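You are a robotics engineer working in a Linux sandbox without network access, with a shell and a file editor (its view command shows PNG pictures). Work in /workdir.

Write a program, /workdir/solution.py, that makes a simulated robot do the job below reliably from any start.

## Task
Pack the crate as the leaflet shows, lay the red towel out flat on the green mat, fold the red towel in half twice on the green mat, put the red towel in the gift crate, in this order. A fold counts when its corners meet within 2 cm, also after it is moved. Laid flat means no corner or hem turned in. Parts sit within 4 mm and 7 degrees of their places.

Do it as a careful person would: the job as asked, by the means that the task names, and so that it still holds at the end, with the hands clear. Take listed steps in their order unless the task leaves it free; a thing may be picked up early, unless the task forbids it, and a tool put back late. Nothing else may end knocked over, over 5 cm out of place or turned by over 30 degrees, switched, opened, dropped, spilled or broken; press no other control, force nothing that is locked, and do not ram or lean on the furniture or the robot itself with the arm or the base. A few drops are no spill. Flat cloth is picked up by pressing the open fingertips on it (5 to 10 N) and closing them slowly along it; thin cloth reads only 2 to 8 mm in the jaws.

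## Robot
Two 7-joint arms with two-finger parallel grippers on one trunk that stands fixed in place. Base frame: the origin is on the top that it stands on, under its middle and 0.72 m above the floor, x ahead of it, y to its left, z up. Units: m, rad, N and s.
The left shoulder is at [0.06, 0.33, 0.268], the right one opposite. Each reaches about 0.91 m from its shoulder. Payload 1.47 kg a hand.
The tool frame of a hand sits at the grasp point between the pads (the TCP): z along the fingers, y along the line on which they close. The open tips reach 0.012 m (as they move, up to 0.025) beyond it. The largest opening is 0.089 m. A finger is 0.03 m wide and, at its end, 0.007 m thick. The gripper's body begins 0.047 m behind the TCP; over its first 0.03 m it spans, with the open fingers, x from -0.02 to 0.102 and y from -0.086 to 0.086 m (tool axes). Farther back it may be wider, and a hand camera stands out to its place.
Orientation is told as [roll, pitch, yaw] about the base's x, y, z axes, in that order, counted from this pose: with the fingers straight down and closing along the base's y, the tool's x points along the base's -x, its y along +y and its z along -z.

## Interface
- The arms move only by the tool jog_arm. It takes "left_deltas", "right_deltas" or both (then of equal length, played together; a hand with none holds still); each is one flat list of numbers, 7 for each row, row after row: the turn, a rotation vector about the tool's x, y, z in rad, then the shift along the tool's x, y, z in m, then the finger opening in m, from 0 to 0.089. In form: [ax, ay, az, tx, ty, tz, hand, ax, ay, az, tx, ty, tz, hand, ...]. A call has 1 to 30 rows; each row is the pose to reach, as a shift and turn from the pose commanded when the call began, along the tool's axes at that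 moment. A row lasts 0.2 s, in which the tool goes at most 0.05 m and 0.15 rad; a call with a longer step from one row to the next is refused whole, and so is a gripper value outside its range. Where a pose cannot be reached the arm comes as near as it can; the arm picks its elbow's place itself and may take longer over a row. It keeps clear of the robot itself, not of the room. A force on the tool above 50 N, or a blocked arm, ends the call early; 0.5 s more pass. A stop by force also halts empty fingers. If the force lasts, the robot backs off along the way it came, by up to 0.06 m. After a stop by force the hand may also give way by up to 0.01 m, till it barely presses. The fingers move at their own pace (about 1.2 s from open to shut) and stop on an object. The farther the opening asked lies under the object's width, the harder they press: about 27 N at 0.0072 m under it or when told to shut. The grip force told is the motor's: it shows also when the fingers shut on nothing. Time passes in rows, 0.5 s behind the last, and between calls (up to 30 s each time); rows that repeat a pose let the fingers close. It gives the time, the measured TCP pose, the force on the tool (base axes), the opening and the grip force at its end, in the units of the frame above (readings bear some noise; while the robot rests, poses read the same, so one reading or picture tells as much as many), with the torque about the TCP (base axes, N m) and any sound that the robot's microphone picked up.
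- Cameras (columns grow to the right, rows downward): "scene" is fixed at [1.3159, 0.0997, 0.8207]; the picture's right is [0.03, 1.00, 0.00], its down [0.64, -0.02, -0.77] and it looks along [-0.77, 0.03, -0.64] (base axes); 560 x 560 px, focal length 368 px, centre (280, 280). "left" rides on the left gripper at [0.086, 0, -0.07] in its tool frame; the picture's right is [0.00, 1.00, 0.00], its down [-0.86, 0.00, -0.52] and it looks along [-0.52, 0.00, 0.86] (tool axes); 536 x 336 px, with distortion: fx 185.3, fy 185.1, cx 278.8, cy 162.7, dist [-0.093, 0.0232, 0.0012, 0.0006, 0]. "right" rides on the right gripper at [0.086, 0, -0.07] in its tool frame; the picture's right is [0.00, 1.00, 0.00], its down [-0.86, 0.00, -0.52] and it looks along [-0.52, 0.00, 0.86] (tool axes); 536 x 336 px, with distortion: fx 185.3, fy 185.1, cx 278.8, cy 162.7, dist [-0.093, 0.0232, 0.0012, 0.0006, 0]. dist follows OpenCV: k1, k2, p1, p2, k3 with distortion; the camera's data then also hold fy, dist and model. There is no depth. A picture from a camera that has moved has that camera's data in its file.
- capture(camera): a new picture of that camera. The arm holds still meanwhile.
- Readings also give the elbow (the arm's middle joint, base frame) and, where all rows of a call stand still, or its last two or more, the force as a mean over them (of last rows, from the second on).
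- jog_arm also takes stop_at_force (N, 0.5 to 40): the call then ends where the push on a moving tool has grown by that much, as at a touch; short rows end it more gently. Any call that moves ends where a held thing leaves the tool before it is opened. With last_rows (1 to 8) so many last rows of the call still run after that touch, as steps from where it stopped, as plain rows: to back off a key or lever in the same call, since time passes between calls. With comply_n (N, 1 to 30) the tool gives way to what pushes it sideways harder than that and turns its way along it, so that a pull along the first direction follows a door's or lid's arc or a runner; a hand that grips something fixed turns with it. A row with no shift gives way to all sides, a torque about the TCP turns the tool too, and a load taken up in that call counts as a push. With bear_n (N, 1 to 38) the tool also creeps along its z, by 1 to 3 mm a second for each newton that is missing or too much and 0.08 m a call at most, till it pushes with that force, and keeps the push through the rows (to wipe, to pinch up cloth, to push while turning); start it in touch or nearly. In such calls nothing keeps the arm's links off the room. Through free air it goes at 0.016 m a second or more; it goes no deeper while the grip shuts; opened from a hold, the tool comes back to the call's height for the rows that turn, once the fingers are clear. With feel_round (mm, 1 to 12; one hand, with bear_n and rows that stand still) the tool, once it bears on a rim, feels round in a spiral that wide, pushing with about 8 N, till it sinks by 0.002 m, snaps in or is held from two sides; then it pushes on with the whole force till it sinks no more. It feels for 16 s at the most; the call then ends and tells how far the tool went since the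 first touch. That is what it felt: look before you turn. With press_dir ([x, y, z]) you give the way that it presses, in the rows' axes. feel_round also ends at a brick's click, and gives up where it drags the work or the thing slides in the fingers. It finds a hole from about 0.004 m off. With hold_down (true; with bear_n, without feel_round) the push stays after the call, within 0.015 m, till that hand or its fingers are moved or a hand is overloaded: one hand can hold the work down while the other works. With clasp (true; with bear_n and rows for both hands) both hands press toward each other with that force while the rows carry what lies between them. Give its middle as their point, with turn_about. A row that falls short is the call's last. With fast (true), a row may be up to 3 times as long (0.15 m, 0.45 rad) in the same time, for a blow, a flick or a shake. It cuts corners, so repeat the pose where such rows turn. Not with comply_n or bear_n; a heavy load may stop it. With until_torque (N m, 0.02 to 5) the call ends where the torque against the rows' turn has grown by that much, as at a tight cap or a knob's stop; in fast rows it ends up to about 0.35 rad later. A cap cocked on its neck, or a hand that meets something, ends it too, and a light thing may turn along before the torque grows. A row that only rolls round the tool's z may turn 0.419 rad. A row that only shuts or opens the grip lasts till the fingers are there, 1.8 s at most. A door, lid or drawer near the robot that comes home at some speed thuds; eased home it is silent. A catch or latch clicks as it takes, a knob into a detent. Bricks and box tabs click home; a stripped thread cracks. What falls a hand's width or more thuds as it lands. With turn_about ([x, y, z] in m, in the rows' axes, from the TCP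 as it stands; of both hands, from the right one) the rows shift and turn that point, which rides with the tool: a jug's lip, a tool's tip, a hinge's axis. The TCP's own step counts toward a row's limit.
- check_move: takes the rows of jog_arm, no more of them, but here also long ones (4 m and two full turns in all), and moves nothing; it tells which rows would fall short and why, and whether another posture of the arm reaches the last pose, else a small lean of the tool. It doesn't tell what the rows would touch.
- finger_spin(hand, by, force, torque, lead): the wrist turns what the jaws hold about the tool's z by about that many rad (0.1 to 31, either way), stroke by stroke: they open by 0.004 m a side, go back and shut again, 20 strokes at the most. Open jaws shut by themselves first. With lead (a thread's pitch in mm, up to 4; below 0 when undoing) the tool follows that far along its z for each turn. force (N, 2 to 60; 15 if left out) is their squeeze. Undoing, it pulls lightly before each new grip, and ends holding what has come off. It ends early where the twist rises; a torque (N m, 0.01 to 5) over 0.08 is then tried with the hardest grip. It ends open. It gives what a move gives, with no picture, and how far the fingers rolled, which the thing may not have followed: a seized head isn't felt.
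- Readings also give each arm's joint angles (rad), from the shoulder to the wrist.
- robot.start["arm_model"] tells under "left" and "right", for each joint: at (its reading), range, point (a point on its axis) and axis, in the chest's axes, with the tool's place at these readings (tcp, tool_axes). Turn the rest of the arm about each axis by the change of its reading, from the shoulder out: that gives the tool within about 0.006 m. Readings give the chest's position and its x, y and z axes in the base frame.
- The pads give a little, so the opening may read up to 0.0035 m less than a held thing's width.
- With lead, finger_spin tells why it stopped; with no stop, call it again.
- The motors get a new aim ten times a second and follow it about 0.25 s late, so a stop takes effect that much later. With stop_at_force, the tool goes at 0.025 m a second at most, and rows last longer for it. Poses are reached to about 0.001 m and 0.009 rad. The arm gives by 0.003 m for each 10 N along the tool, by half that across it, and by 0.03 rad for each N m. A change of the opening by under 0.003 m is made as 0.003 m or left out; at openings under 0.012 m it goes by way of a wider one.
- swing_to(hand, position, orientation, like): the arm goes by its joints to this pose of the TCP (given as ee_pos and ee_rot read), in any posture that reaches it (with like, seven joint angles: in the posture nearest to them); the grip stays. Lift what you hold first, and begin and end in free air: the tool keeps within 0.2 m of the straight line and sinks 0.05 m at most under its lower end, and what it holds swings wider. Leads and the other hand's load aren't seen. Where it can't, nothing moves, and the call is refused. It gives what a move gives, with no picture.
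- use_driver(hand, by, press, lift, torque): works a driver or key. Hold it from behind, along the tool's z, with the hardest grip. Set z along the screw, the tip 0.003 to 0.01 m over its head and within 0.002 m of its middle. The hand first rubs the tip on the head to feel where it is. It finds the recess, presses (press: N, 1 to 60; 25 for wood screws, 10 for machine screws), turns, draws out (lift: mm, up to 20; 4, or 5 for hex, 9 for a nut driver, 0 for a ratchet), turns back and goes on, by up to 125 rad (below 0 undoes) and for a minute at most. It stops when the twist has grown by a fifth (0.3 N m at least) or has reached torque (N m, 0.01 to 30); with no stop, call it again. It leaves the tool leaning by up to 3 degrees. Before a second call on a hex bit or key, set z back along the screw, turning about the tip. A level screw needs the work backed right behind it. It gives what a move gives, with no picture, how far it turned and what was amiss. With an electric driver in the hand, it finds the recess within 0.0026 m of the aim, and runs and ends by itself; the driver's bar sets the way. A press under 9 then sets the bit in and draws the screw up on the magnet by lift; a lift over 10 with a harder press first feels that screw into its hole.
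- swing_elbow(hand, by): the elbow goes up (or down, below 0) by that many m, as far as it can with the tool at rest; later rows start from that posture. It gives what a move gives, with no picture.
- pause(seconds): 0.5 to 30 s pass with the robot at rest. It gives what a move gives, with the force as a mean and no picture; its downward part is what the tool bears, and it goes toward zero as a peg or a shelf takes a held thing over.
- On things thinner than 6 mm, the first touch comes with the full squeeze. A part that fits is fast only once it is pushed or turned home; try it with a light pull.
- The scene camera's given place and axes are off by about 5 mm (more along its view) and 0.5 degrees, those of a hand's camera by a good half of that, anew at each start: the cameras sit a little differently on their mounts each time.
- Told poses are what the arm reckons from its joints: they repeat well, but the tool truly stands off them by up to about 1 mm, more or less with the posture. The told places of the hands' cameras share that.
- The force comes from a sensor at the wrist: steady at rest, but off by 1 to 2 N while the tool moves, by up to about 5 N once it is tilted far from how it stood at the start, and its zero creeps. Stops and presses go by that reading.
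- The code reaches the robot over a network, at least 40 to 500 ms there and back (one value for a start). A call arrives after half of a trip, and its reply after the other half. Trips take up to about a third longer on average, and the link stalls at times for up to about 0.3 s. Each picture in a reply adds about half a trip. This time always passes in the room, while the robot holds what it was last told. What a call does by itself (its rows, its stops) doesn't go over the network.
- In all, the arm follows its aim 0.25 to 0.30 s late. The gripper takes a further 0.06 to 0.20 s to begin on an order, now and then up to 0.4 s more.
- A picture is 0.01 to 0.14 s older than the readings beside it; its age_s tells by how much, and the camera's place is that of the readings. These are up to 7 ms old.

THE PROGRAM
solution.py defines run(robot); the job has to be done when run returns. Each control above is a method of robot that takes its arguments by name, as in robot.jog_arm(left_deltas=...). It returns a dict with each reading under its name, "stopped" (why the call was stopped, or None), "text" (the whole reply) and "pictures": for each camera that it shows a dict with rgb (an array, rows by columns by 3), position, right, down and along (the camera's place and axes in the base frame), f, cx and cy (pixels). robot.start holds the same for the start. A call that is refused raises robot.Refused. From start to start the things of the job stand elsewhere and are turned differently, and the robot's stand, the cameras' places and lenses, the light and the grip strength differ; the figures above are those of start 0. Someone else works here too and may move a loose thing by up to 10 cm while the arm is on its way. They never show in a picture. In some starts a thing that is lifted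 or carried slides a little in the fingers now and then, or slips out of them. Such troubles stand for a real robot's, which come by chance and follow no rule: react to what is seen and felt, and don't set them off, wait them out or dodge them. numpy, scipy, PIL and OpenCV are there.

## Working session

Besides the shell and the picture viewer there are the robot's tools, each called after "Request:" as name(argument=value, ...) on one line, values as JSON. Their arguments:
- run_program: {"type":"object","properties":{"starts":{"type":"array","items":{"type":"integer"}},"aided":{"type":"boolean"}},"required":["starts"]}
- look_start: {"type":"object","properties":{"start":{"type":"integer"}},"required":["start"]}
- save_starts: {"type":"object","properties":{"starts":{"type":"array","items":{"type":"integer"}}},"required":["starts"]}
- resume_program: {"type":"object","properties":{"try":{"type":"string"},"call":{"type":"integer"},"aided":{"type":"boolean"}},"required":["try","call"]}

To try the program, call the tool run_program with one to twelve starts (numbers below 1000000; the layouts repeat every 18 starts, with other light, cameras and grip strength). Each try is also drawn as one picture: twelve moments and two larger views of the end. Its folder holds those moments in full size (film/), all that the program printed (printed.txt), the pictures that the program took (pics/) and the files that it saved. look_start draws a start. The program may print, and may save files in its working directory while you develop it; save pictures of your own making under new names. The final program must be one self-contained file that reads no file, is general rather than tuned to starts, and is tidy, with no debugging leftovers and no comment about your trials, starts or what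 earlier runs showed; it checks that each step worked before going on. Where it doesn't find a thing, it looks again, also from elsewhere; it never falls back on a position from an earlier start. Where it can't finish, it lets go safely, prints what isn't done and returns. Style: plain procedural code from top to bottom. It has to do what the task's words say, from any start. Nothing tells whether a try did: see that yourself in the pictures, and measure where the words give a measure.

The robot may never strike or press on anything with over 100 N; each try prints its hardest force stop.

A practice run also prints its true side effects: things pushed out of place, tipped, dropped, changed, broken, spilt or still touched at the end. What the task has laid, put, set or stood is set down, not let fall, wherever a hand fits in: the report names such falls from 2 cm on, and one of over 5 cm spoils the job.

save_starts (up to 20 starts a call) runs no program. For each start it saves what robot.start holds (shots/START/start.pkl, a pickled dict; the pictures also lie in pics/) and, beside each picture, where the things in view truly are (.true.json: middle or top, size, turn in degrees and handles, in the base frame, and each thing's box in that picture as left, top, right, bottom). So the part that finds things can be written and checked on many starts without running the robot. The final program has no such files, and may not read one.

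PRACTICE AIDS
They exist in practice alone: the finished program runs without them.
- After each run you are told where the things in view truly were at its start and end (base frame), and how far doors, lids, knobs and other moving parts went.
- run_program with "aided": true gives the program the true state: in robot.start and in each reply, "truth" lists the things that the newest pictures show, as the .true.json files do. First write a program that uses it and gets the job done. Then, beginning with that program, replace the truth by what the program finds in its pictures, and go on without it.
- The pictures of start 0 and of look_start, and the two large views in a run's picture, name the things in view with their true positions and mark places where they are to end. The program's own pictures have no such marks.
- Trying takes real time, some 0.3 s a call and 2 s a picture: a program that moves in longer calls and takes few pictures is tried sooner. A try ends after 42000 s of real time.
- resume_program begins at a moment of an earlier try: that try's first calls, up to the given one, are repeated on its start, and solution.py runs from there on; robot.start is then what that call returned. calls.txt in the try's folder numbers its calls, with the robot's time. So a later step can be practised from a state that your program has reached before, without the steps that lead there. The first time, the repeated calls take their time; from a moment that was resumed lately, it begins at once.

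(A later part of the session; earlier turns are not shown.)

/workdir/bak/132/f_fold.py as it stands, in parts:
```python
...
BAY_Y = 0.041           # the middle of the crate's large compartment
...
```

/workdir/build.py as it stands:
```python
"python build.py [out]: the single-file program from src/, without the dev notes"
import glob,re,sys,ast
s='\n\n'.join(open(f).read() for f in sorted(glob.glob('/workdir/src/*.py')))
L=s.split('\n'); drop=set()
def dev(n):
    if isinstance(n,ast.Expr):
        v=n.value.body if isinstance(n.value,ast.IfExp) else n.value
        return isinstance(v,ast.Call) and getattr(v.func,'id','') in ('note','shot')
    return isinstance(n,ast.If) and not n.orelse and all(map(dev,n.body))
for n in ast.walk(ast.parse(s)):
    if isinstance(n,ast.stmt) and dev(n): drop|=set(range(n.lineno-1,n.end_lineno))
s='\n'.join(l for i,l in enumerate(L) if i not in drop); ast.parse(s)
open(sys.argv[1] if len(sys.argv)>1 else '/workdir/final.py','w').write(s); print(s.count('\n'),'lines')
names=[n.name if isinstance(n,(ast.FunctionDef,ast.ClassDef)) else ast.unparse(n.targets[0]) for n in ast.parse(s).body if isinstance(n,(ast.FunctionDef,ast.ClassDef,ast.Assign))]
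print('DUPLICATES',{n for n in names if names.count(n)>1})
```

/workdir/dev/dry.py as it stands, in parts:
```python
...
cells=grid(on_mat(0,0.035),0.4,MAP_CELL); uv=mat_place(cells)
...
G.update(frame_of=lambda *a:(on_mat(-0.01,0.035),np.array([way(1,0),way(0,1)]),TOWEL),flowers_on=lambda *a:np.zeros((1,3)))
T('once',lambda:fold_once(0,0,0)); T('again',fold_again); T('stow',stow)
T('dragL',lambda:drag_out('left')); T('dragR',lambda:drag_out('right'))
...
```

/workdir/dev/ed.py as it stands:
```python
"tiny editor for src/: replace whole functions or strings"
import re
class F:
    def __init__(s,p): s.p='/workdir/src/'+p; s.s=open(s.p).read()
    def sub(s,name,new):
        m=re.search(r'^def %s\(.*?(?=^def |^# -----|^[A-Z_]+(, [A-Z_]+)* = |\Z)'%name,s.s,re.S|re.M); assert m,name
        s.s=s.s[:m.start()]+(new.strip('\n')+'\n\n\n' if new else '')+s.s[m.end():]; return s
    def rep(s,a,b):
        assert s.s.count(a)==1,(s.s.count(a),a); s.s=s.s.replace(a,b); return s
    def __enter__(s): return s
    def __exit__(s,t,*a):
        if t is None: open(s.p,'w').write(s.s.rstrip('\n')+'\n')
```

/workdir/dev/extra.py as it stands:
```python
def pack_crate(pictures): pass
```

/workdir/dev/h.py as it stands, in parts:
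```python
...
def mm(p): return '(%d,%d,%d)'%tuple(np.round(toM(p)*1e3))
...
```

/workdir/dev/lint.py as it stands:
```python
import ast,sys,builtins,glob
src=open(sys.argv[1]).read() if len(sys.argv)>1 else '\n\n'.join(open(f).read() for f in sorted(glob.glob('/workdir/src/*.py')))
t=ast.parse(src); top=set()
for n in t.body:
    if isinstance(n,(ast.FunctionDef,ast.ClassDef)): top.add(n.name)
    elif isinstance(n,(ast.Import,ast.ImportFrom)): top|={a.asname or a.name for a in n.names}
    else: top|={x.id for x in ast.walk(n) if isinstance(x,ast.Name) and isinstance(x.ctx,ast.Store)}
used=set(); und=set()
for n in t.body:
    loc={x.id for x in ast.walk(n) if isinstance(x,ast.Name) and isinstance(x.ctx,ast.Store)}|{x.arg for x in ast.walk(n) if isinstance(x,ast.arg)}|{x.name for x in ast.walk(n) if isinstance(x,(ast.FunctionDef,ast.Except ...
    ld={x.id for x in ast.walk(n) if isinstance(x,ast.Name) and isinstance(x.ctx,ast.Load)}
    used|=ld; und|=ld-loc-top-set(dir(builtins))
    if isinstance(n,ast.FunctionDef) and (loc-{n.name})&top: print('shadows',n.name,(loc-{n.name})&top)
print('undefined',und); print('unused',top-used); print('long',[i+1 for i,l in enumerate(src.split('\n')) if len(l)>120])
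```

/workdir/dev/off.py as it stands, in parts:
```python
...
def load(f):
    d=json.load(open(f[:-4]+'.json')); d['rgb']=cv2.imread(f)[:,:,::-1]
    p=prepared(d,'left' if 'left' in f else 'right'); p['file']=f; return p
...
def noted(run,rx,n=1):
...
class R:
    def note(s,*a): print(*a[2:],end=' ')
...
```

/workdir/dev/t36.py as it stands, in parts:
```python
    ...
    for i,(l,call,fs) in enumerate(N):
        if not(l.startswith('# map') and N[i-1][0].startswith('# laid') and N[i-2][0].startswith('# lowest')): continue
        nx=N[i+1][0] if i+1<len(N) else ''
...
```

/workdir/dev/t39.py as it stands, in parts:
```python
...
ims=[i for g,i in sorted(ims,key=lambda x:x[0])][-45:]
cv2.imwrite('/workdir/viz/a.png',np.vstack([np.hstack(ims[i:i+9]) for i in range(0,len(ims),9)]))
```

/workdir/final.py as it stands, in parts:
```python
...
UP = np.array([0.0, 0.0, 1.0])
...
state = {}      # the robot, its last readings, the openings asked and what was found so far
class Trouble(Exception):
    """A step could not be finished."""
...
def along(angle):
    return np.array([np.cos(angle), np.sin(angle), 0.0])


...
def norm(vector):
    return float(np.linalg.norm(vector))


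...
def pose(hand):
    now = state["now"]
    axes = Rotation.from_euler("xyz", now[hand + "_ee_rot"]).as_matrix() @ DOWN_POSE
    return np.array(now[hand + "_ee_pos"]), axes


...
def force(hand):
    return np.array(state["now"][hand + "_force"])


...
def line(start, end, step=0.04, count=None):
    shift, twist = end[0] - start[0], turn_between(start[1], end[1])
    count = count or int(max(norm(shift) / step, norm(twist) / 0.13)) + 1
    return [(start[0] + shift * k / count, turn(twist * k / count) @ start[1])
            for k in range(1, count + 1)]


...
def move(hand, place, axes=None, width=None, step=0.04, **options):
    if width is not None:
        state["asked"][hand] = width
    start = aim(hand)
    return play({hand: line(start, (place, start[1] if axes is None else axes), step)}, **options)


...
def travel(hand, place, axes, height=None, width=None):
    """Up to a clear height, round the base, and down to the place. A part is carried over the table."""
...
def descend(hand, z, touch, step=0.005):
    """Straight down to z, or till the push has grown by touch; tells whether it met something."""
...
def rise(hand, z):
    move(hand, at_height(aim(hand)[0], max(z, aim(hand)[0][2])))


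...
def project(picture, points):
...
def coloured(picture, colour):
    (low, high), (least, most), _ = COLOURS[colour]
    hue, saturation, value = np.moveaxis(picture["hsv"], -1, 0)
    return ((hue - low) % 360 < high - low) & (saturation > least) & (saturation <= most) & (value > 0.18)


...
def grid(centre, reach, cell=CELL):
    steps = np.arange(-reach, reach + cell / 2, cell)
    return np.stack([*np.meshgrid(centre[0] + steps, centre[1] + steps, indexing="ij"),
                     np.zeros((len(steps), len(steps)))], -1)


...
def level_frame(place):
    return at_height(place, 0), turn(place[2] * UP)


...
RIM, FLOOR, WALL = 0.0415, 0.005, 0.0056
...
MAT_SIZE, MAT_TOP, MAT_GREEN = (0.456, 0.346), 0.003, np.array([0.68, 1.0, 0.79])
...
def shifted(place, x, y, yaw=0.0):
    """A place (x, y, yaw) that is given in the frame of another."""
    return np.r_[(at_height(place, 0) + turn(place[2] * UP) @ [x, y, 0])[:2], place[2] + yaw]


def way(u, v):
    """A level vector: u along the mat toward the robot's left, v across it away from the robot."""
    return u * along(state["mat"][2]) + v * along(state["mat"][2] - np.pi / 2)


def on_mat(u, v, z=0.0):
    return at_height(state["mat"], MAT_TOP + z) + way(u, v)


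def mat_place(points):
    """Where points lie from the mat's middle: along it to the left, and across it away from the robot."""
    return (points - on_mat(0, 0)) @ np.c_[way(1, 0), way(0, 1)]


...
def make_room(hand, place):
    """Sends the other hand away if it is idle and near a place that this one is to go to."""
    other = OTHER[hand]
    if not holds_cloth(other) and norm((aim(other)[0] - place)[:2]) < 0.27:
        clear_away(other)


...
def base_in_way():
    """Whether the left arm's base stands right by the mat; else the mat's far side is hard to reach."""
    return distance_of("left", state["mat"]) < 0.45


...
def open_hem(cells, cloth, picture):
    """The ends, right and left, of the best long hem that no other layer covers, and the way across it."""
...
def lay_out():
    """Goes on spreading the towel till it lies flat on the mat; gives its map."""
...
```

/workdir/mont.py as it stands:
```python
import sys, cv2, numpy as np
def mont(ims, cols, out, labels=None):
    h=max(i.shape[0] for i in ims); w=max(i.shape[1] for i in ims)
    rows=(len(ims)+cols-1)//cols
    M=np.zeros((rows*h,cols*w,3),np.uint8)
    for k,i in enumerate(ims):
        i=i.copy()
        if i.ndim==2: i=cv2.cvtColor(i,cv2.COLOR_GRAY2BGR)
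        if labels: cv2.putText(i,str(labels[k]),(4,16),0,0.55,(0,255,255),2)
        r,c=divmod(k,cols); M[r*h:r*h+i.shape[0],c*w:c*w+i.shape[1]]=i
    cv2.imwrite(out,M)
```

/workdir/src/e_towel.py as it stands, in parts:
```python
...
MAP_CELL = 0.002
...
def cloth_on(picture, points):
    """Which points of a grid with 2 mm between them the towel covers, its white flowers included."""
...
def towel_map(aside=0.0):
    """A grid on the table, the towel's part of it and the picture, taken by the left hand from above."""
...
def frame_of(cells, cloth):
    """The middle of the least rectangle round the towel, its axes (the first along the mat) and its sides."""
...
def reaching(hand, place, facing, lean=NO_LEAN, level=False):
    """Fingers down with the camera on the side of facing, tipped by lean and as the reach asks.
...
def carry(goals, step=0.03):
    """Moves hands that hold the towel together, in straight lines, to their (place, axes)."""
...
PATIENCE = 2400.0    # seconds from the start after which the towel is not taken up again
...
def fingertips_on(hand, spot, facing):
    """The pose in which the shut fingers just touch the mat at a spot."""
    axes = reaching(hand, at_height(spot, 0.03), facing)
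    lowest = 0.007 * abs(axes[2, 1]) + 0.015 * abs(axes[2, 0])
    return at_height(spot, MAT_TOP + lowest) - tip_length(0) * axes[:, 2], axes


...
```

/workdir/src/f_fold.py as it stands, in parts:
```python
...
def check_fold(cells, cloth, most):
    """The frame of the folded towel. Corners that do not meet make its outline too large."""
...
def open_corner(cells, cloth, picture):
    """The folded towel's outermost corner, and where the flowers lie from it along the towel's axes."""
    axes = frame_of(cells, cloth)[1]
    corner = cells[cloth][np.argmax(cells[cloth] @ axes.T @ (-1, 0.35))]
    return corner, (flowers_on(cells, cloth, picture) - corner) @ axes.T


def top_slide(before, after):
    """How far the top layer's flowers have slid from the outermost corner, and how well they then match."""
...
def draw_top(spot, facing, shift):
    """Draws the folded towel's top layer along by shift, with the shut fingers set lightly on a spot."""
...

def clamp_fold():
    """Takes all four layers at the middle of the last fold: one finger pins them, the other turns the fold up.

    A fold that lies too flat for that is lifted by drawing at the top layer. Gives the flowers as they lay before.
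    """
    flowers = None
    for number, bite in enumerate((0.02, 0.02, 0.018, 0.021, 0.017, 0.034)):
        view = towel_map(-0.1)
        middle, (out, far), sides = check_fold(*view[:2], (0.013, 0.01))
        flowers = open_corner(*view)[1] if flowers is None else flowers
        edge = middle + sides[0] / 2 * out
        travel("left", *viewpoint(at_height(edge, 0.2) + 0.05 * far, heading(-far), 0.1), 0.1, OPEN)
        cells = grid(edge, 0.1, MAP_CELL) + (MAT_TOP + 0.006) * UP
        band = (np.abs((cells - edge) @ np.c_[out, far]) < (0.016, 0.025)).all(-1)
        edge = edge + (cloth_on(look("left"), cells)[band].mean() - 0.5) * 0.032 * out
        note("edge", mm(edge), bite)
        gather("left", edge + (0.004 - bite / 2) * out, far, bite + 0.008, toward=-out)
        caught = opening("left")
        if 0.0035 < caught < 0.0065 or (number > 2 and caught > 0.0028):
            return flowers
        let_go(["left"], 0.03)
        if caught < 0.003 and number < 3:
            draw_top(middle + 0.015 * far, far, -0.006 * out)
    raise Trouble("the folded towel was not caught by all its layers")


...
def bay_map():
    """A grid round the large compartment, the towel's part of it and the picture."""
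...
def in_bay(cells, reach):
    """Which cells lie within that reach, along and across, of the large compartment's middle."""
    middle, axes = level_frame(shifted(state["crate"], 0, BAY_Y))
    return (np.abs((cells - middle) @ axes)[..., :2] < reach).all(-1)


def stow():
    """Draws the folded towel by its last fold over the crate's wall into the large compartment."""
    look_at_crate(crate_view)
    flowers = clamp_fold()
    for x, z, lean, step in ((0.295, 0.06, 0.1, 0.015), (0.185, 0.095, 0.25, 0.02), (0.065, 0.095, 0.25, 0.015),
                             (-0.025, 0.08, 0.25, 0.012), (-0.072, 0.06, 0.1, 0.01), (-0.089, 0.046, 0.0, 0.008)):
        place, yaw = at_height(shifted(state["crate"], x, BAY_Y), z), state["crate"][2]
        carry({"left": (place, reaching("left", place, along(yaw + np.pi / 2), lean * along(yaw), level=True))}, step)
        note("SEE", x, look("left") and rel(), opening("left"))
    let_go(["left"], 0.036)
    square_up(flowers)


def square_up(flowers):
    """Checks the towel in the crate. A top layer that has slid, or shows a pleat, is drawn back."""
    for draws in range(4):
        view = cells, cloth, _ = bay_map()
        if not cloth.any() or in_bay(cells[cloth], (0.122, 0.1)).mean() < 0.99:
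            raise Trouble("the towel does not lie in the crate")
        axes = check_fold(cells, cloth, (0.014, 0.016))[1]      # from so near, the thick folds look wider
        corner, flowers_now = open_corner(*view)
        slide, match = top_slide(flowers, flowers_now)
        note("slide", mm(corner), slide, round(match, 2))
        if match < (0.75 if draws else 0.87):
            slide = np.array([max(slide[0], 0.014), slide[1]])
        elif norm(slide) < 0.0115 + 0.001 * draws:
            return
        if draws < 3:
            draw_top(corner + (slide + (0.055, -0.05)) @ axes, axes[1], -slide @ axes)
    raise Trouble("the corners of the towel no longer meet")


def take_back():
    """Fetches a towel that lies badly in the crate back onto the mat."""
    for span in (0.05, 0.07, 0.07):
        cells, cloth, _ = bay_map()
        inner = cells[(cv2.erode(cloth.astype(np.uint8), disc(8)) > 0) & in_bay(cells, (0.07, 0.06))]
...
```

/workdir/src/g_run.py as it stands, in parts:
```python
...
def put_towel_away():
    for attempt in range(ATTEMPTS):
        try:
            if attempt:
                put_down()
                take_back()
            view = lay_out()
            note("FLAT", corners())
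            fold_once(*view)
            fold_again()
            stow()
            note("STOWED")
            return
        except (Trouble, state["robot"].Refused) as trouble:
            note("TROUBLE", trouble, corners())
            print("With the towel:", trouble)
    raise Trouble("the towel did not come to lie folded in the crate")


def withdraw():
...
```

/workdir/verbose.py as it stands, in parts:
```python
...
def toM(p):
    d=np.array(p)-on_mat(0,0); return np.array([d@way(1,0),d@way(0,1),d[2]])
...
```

```bash
cd /workdir && cat > /tmp/ed28.py <<'EOF'
import sys; sys.path.insert(0,'dev')
from ed import F
with F('f_fold.py') as f:
    f.rep('''def clamp_fold():''','''def pat_spot(frame):
    """The spot just inside the folded towel's open corner."""
    middle, axes, sides = frame
    return middle + ((sides / 2 - 0.012) * (-1, 1)) @ axes


def pat_down(frame):
    """Presses the open corner flat for a while, coming from inside: the topmost tip tends to curl up."""
    out, far = frame[1]
    place, axes = fingertips_on("left", pat_spot(frame), far)
    travel("left", place + 0.012 * (out - far) + 0.036 * UP, axes, 0.1, 0.0)
    move("left", place + 0.02 * UP, step=0.006)
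    descend("left", place[2], 3.0, step=0.001)
    state["now"] = state["robot"].pause(seconds=4.0)
    note("pat", mm(pat_spot(frame)), round(pose("left")[0][2] - place[2], 4), force("left"))
    rise("left", 0.1)


def clamp_fold():''')
    f.rep('''    flowers = clamp_fold()
''','''    pat_down(check_fold(*towel_map(-0.1)[:2], (0.013, 0.01)))
    flowers = clamp_fold()
''')
    f.rep('''        carry({"left": (place, reaching("left", place, along(yaw + np.pi / 2), lean * along(yaw), level=True))}, step)
''','''        axes = reaching("left", place, along(yaw + np.pi / 2), lean * along(yaw), level=True)
        carry({"left": (place, axes)}, step)
''')
    f.sub('square_up','''
def square_up(flowers):
    """Checks the towel in the crate and pats it down. A top layer that has slid, or shows a pleat, is drawn back."""
    patted = False
    for number in range(6):
        view = cells, cloth, _ = bay_map()
        if not cloth.any() or in_bay(cells[cloth], (0.122, 0.1)).mean() < 0.99:
            raise Trouble("the towel does not lie in the crate")
        frame = _, axes, _ = check_fold(cells, cloth, (0.014, 0.016))      # from so near, the thick folds look wider
        corner, flowers_now = open_corner(*view)
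        slide, match = top_slide(flowers, flowers_now)
        note("slide", mm(corner), slide, round(match, 2))
        if match < (0.75 if number else 0.87):
            slide = np.array([max(slide[0], 0.014), slide[1]])
        if norm(slide) > (0.0135 if number else 0.0115):
            draw_top(corner + (slide + (0.055, -0.05)) @ axes, axes[1], -slide @ axes)
        elif patted or not in_bay(pat_spot(frame), (0.095, 0.08)):
            return
        else:
            pat_down(frame)
            patted = True
    raise Trouble("the corners of the towel no longer meet")
''')
with F('g_run.py') as f:
    f.rep('''            print("With the towel:", trouble)
''','''            print("With the towel:", trouble)
            if state["now"]["time_s"] > PATIENCE:
                break
''')
EOF
python /tmp/ed28.py; grep -n "FLOOR\b.*=\|BAY_Y =\|^CRATE\|^WALL\|^MAT_" src/*.py | head; cd dev; python - <<'EOF'
from off import *
for run in sorted(glob.glob('/workdir/runs/150_*')):
    run=os.path.basename(run)
    for l,call,fs in noted(run,r'^# slide'):
        p=load(fs[-1]); cells=grid(shifted(state["crate"], 0, BAY_Y), 0.2, MAP_CELL) + (FLOOR + 0.006) * UP
        p["free"] &= ~coloured(p, "wood"); fr=frame_of(cells,cloth_on(p,cells)); m,a=level_frame(shifted(state["crate"], 0, BAY_Y))
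        print(run,np.round((pat_spot(fr)-m)@a,3),np.round(fr[1]@a,2)[0])
EOF
sed -i "s/^T('smooth'.*/for side in (1,-1):\n  for fl in ([0,0,0.033,0],[0,0,0.015,0.015],[0.012,0.012,0,0]): T('touch%d'%side,lambda:touch_up(side,on_mat(side*0.197-0.006,-0.1+fl[2]+fl[3]),on_mat(side*0.197-0.015,0.17+fl[3]),np.array(fl),1))\n  T('far',lambda:touch_up(side,on_mat(side*0.197-0.006,-0.14),on_mat(side*0.197-0.015,0.12),np.array([0,0,0.015,-0.05]),2))/; s/^T('once'/G.update(towel_map=lambda a:(0,0,0),check_fold=lambda *a:(on_mat(-0.125,0.016),np.array([way(1,0),way(0,1)]),TOWEL\/2),force=lambda h:0,look_at_crate=lambda v:travel('left',*v()))\nT('once'/" dry.py; python dry.py 150_start2000; python dry.py 150_start2005
```

```text
src/c_things.py:4:RIM, FLOOR, WALL = 0.0415, 0.005, 0.0056
src/c_things.py:9:BAY_Y = 0.041           # the middle of the large compartment
src/c_things.py:11:MAT_SIZE, MAT_TOP, MAT_GREEN = (0.456, 0.346), 0.003, np.array([0.68, 1.0, 0.79])
src/d_pack.py:338:        stand("left", name, shifted(state["crate"], 0, BAY_Y, 0.45), FLOOR, height=height)
src/d_pack.py:412:    move("left", at_height(aim("left")[0], FLOOR + SIZES[name][2] + 0.066), step=0.02)
src/d_pack.py:426:        move("left", at_height(seen, FLOOR + SIZES[name][2] + 0.036), width=0.066)
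150_start2000 [0.08  0.058 0.003] [-1.   -0.01  0.  ]
150_start2001 [0.082 0.051 0.003] [-1.    0.03  0.  ]
150_start2003 [0.079 0.059 0.003] [-1.   -0.01  0.  ]
150_start2004 [0.081 0.059 0.003] [-1.   -0.02  0.  ]
150_start2005 [0.077 0.073 0.003] [-1.   -0.05  0.  ]
150_start2005 [0.094 0.086 0.003] [-0.99 -0.11  0.  ]
150_start2006 [0.08  0.057 0.003] [-1.    0.01  0.  ]
150_start2008 [0.078 0.059 0.003] [-1.   -0.01  0.  ]
150_start2009 [0.079 0.06  0.003] [-1.   -0.03  0.  ]
150_start2010 [0.079 0.056 0.003] [-1.   -0.01  0.  ]
150_start2011 [0.08  0.056 0.003] [-1. -0.  0.]
red towel ['(-43,0,21)']
gift crate leaflet ['(-417,-291,130)']
0 0.305 (0,-35,274) (0,-35,274)
0.12 0.273 (120,-35,274) (120,-35,274)
0.16 0.273 (160,-35,274) (160,-35,274)
-0.16 0.403 (-160,-35,274) (-160,-35,274)
-0.1 0.361 (-100,-35,274) (-100,-35,274)
0.28820031045460515 (388,14,129) (388,14,129)
diag
hem1
touch1
touch1
touch1
far
touch-1
touch-1
touch-1
far
once
  ['T', '<lambda>', 'fold_once', 'pinch', 'gather', 'approach', 'travel'] right (-190,35,65) reach 0.597..0.707 turn 1.37 lean 0.00
  ['T', '<lambda>', 'fold_once', 'pinch', 'gather', 'touch_mat', 'descend', 'move'] right (-190,35,35) reach 0.706..0.707 turn 1.37 lean 0.00
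  ['T', '<lambda>', 'fold_once', 'pinch', 'gather', 'touch_mat', 'descend', 'move'] right (-190,35,12) reach 0.705..0.706 turn 1.37 lean 0.00
  ['T', '<lambda>', 'fold_once', 'pinch', 'gather'] right (-190,35,12) reach 0.705..0.705 turn 1.37 lean 0.00
  ['T', '<lambda>', 'fold_once', 'pinch', 'gather', 'rise', 'move'] right (-190,35,18) reach 0.705..0.705 turn 1.37 lean 0.00
  ['T', '<lambda>', 'fold_once', 'pinch', 'gather', 'shut_on_cloth', 'set_fingers'] right (-190,35,18) reach 0.705..0.705 turn 1.37 lean 0.00
  ['T', '<lambda>', 'fold_once', 'pinch', 'gather', 'rise', 'move'] right (-190,35,28) reach 0.705..0.705 turn 1.37 lean 0.00
again
stow
dragL
dragR
put
red towel ['(25,-15,24)']
gift crate leaflet ['(-381,-231,133)']
0 0.639 (0,-35,274) (0,-35,274)
0.12 0.597 (120,-35,274) (120,-35,274)
0.16 0.588 (160,-35,274) (160,-35,274)
-0.16 0.722 (-160,-35,274) (-142,-59,274)
-0.1 0.688 (-100,-35,274) (-100,-35,274)
0.541237048483052 (385,14,129) (385,14,129)
diag
hem1
hem2
flat
touch1
touch1
touch1
far
touch-1
touch-1
touch-1
far
once
again
stow
  ['T', 'stow', '<lambda>', 'gather', 'approach', 'travel'] left (-30,20,67) reach 0.638..0.696 turn 0.62 lean 0.00
  ['T', 'stow', '<lambda>', 'gather', 'touch_mat', 'descend', 'move'] left (-30,20,37) reach 0.694..0.695 turn 0.45 lean 0.00
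  ['T', 'stow', 'carry'] left (410,66,77) reach 0.683..0.699 turn 0.27 lean 0.25
  ['T', 'stow', 'carry'] left (457,65,57) reach 0.699..0.701 turn 0.29 lean 0.10
  ['T', 'stow', 'carry'] left (474,65,43) reach 0.698..0.700 turn 0.28 lean 0.00
  ['T', 'stow', 'let_go'] left (474,65,43) reach 0.698..0.698 turn 0.28 lean 0.00
  ['T', 'stow', 'let_go'] left (474,65,113) reach 0.700..0.704 turn 0.28 lean 0.00
dragL
  ['T', '<lambda>', 'drag_out', 'move'] left (426,-98,477) reach 0.673..0.700 turn 0.28 lean 0.00
  ['T', '<lambda>', 'drag_out', 'travel'] left (-120,-80,480) reach 0.652..0.698 turn 0.65 lean 0.65
dragR
put
```

```bash
cd /workdir/dev && cat > t41.py <<'EOF'
from off import *
G=lay_out.__globals__; G['note']=lambda *a:0
ims=[]
for run in sorted(glob.glob('/workdir/runs/150_*')):
    run=os.path.basename(run); N=noted(run,r'^# (map|lowest|hem|laid|TROUBLE)',1)
    for i,(l,call,fs) in enumerate(N):
        if not(l.startswith('# map') and i>1 and N[i-1][0].startswith('# laid') and N[i-2][0].startswith('# lowest')): continue
        p=load(fs[-1]); cells=grid(on_mat(0,0.035),0.4,MAP_CELL)+(MAT_TOP+0.002)*UP; cloth=cloth_on(p,cells)
        held=on_mat(*((-0.125,-0.22) if base_in_way() else (-0.22,-0.11)),0.038)
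        G['holds_cloth']=lambda h:True; state['aim']={'right':(held,None)}; state['tried']=[]
        hem=open_hem(cells,cloth,p)
        hu,hv=0.24,0.24; n=260; u=np.linspace(hu,-hu,n); v=np.linspace(hv,-hv,n)-0.03
        P=on_mat(0,0,0.002)+u[None,:,None]*way(1,0)+v[:,None,None]*way(0,1); uv=project(p,P).astype(np.float32)
        im=cv2.remap(cv2.imread(fs[-1]),uv[...,0],uv[...,1],cv2.INTER_CUBIC)
        px=lambda c:(int((hu-c[0])/2/hu*n),int((hv-0.03-c[1])/2/hv*n))
        if hem:
            cv2.line(im,px(mat_place(hem[0][0])),px(mat_place(hem[1][0])),(255,0,0),1)
            for e in hem[:2]: cv2.line(im,px(mat_place(e[0])),px(mat_place(e[0]+0.03*e[1])),(0,0,0),2)
        cv2.putText(im,f'{run[-4:]} {call} was '+(N[i+1][0][2:5] if i+1<len(N) else ''),(3,14),0,0.5,(255,0,0),1); ims.append(im)
ims+=[ims[0]*0]*(-len(ims)%6)
cv2.imwrite('/workdir/viz/a.png',np.vstack([np.hstack(ims[i:i+6]) for i in range(0,len(ims),6)]))
EOF
python t41.py; cd ..; python build.py; python dev/lint.py final.py | grep -v shadows
```

```text
2317 lines
DUPLICATES set()
undefined set()
unused {'_', 'run'}
long []
```

View /workdir/viz/a.png

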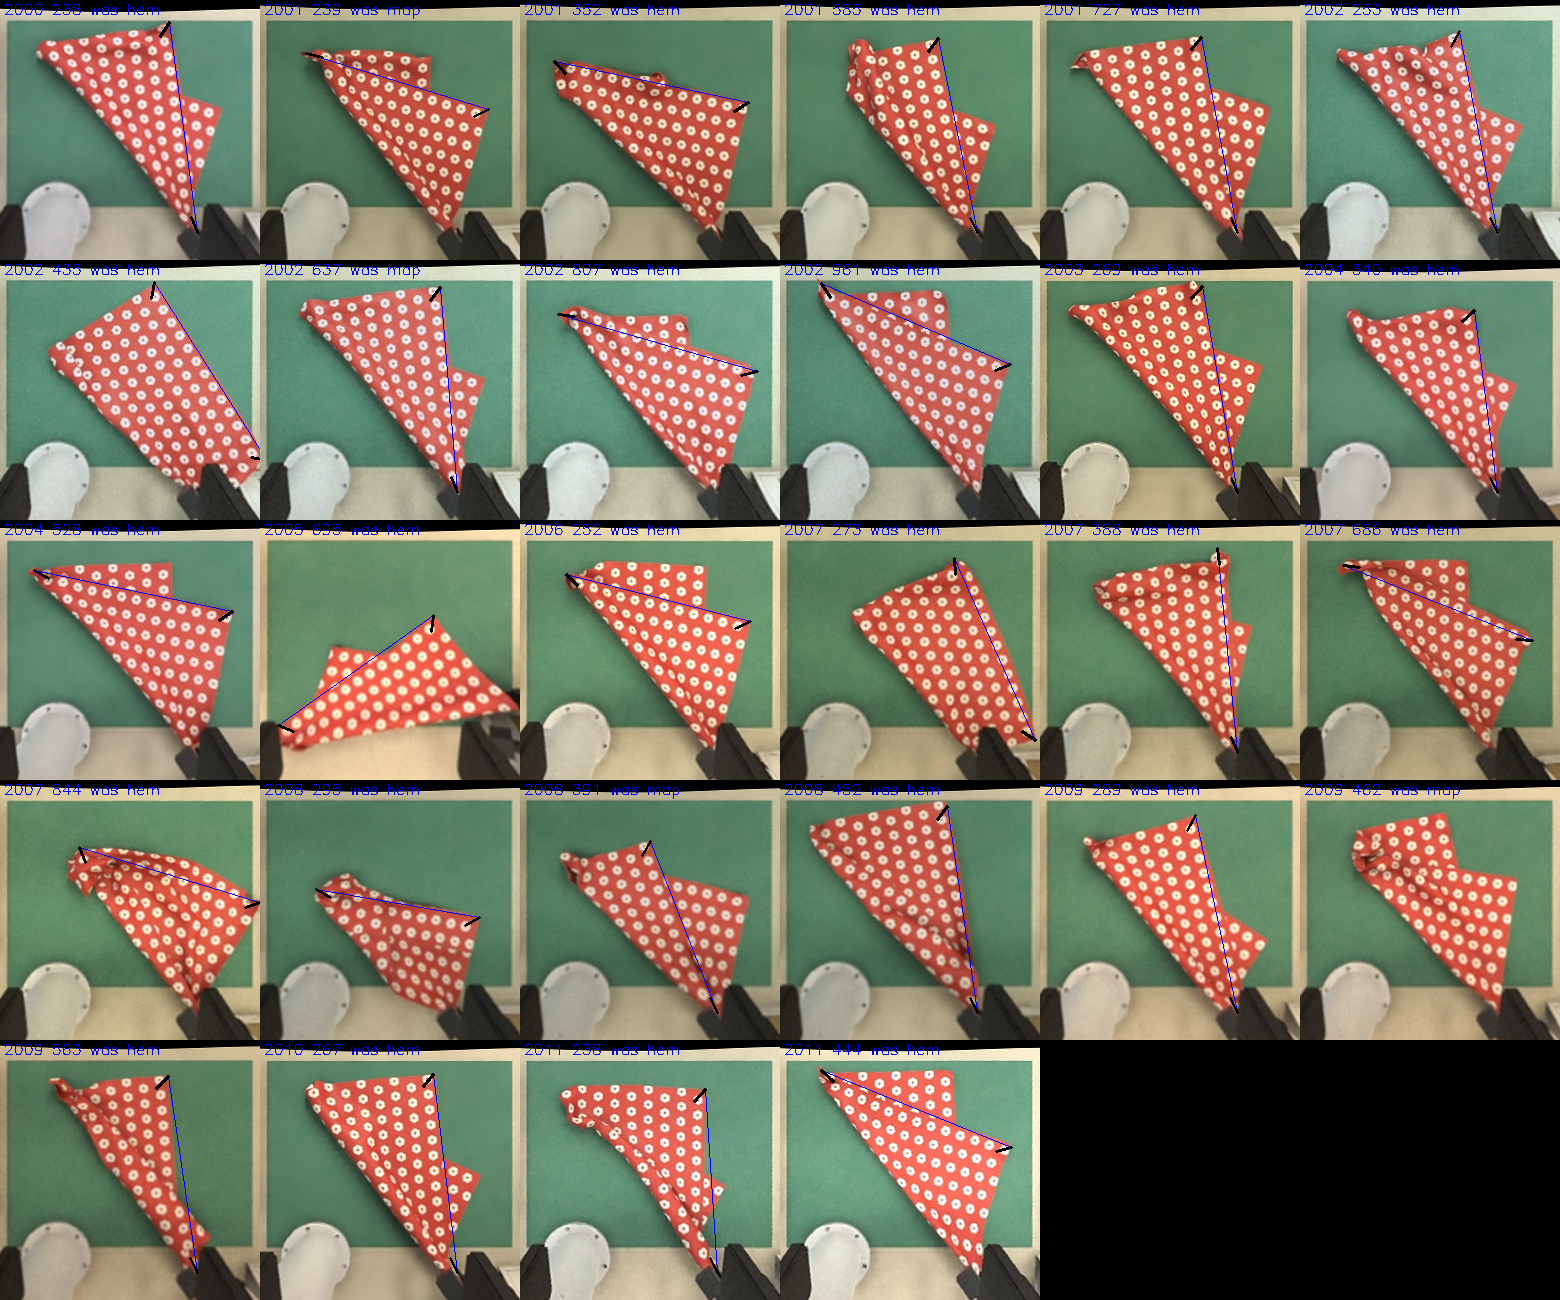

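```bash
cd /workdir/dev && cat > t42.py <<'EOF'
from off import *
G=lay_out.__globals__; G['note']=lambda *a:print(' ',*a) if a[0] in('gaps','slide') else 0
class Done(Exception): pass
def stop(*a): raise Done
for run in ('150_start2011','150_start2002','150_start2005','150_start2003'):
    for l,call,fs in noted(run,r'^# gaps',3):
        print(run,call); it=iter(fs)
        def tm(aside=0):
            try: p=load(next(it))
            except StopIteration: raise Done
            cells=grid(on_mat(0,0.035),0.4,MAP_CELL)+(MAT_TOP+0.002)*UP; return cells,cloth_on(p,cells),p
        G.update(towel_map=tm,holds_cloth=lambda h:False,stroke_out=lambda h,c,i,l:print('   stroke',h,mm(c),np.round(toM(on_mat(0,0)+i),2) if 'toM' in globals() else '',round(l,3)),draw_along=lambda h,s,d:print('   draw',h,mm(s),mm(s+d)),lay_by_hem=stop,lay_by_diagonal=stop)
        state.update(now={'time_s':0},aim={'right':(on_mat(0,0),0)},tried=[])
        try: lay_out(); print('   flat')
        except Done: pass
EOF
python t42.py; cd ..; mkdir -p bak/151; cp src/*.py bak/151/; python verbose.py 45 dev/extra.py; python -c "import ast;ast.parse(open('solution.py').read())"
```

```text
150_start2011 359
  gaps [ 12   3  26 -10] [  5  13  -1 -16]
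   stroke left (186,-112,0) [-0.33  1.    0.  ] 0.068
   stroke left (-203,157,0) [ 0.33 -1.    0.  ] 0.045
150_start2011 380
  gaps [  5   4  26 -10] [  4  12   0 -16]
   stroke left (184,-112,0) [-0.31  1.    0.  ] 0.069
   stroke left (-201,157,0) [ 0.33 -1.    0.  ] 0.045
150_start2011 401
  gaps [  6   3  27 -11] [  4  12   0 -16]
   stroke left (185,-113,0) [-0.32  1.    0.  ] 0.071
   stroke left (-201,157,0) [ 0.33 -1.    0.  ] 0.045
150_start2011 606
  gaps [13  1  6  1] [  6  11  -2 -10]
   stroke left (184,-95,0) [-0.33  1.    0.  ] 0.045
   stroke left (-203,163,0) [ 0.32 -1.    0.  ] 0.045
150_start2011 627
  gaps [8 1 5 1] [ 6 12 -1 -8]
   stroke left (-202,165,0) [ 0.32 -1.    0.  ] 0.045
150_start2002 489
  gaps [ 4  8 -3 -9] [10  8  0 13]
   draw right (-191,-76,0) (-192,-96,0)
150_start2002 518
  gaps [  3   9  33 -26] [11 11 -1 12]
   stroke left (176,-127,0) [-0.24  1.    0.  ] 0.082
   draw right (-189,-78,0) (-190,-97,0)
150_start2002 554
  gaps [  3   8  30 -23] [ 7  8 -2  1]
   stroke left (176,-125,0) [-0.25  1.    0.  ] 0.076
150_start2002 581
  gaps [  4   8  30 -23] [ 7  6 -2 -1]
   stroke left (177,-125,0) [-0.26  1.    0.  ] 0.076
150_start2002 900
  gaps [  4   5  20 -10] [ 5 11  4  8]
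   stroke left (184,-112,0) [-0.27  1.    0.  ] 0.059
   stroke left (-181,181,0) [ 0.25 -1.    0.  ] 0.045
150_start2002 1091
  gaps [ 1 14  0 -1] [  9   2  -1 -13]
   stroke left (171,172,0) [-0.26 -1.    0.  ] 0.045
   stroke right (-196,-116,0) [0.26 1.   0.  ] 0.045
150_start2002 1110
  gaps [ 2 14  1  6] [  4   4   0 -14]
   stroke left (171,179,0) [-0.25 -1.    0.  ] 0.045
150_start2005 801
  gaps [ 4  4 34 -9] [  8   4  40 -35]
   stroke left (182,-111,0) [-0.37  1.    0.  ] 0.083
   stroke right (-193,-137,0) [0.23 1.   0.  ] 0.093
150_start2005 820
  gaps [ 7  5  1 -7] [  7   3   7 -73]
   flat
150_start2003 348
  gaps [ 6  6 -1 17] [ 2  2 -3 -9]
   draw left (164,-74,0) (166,-98,0)
```

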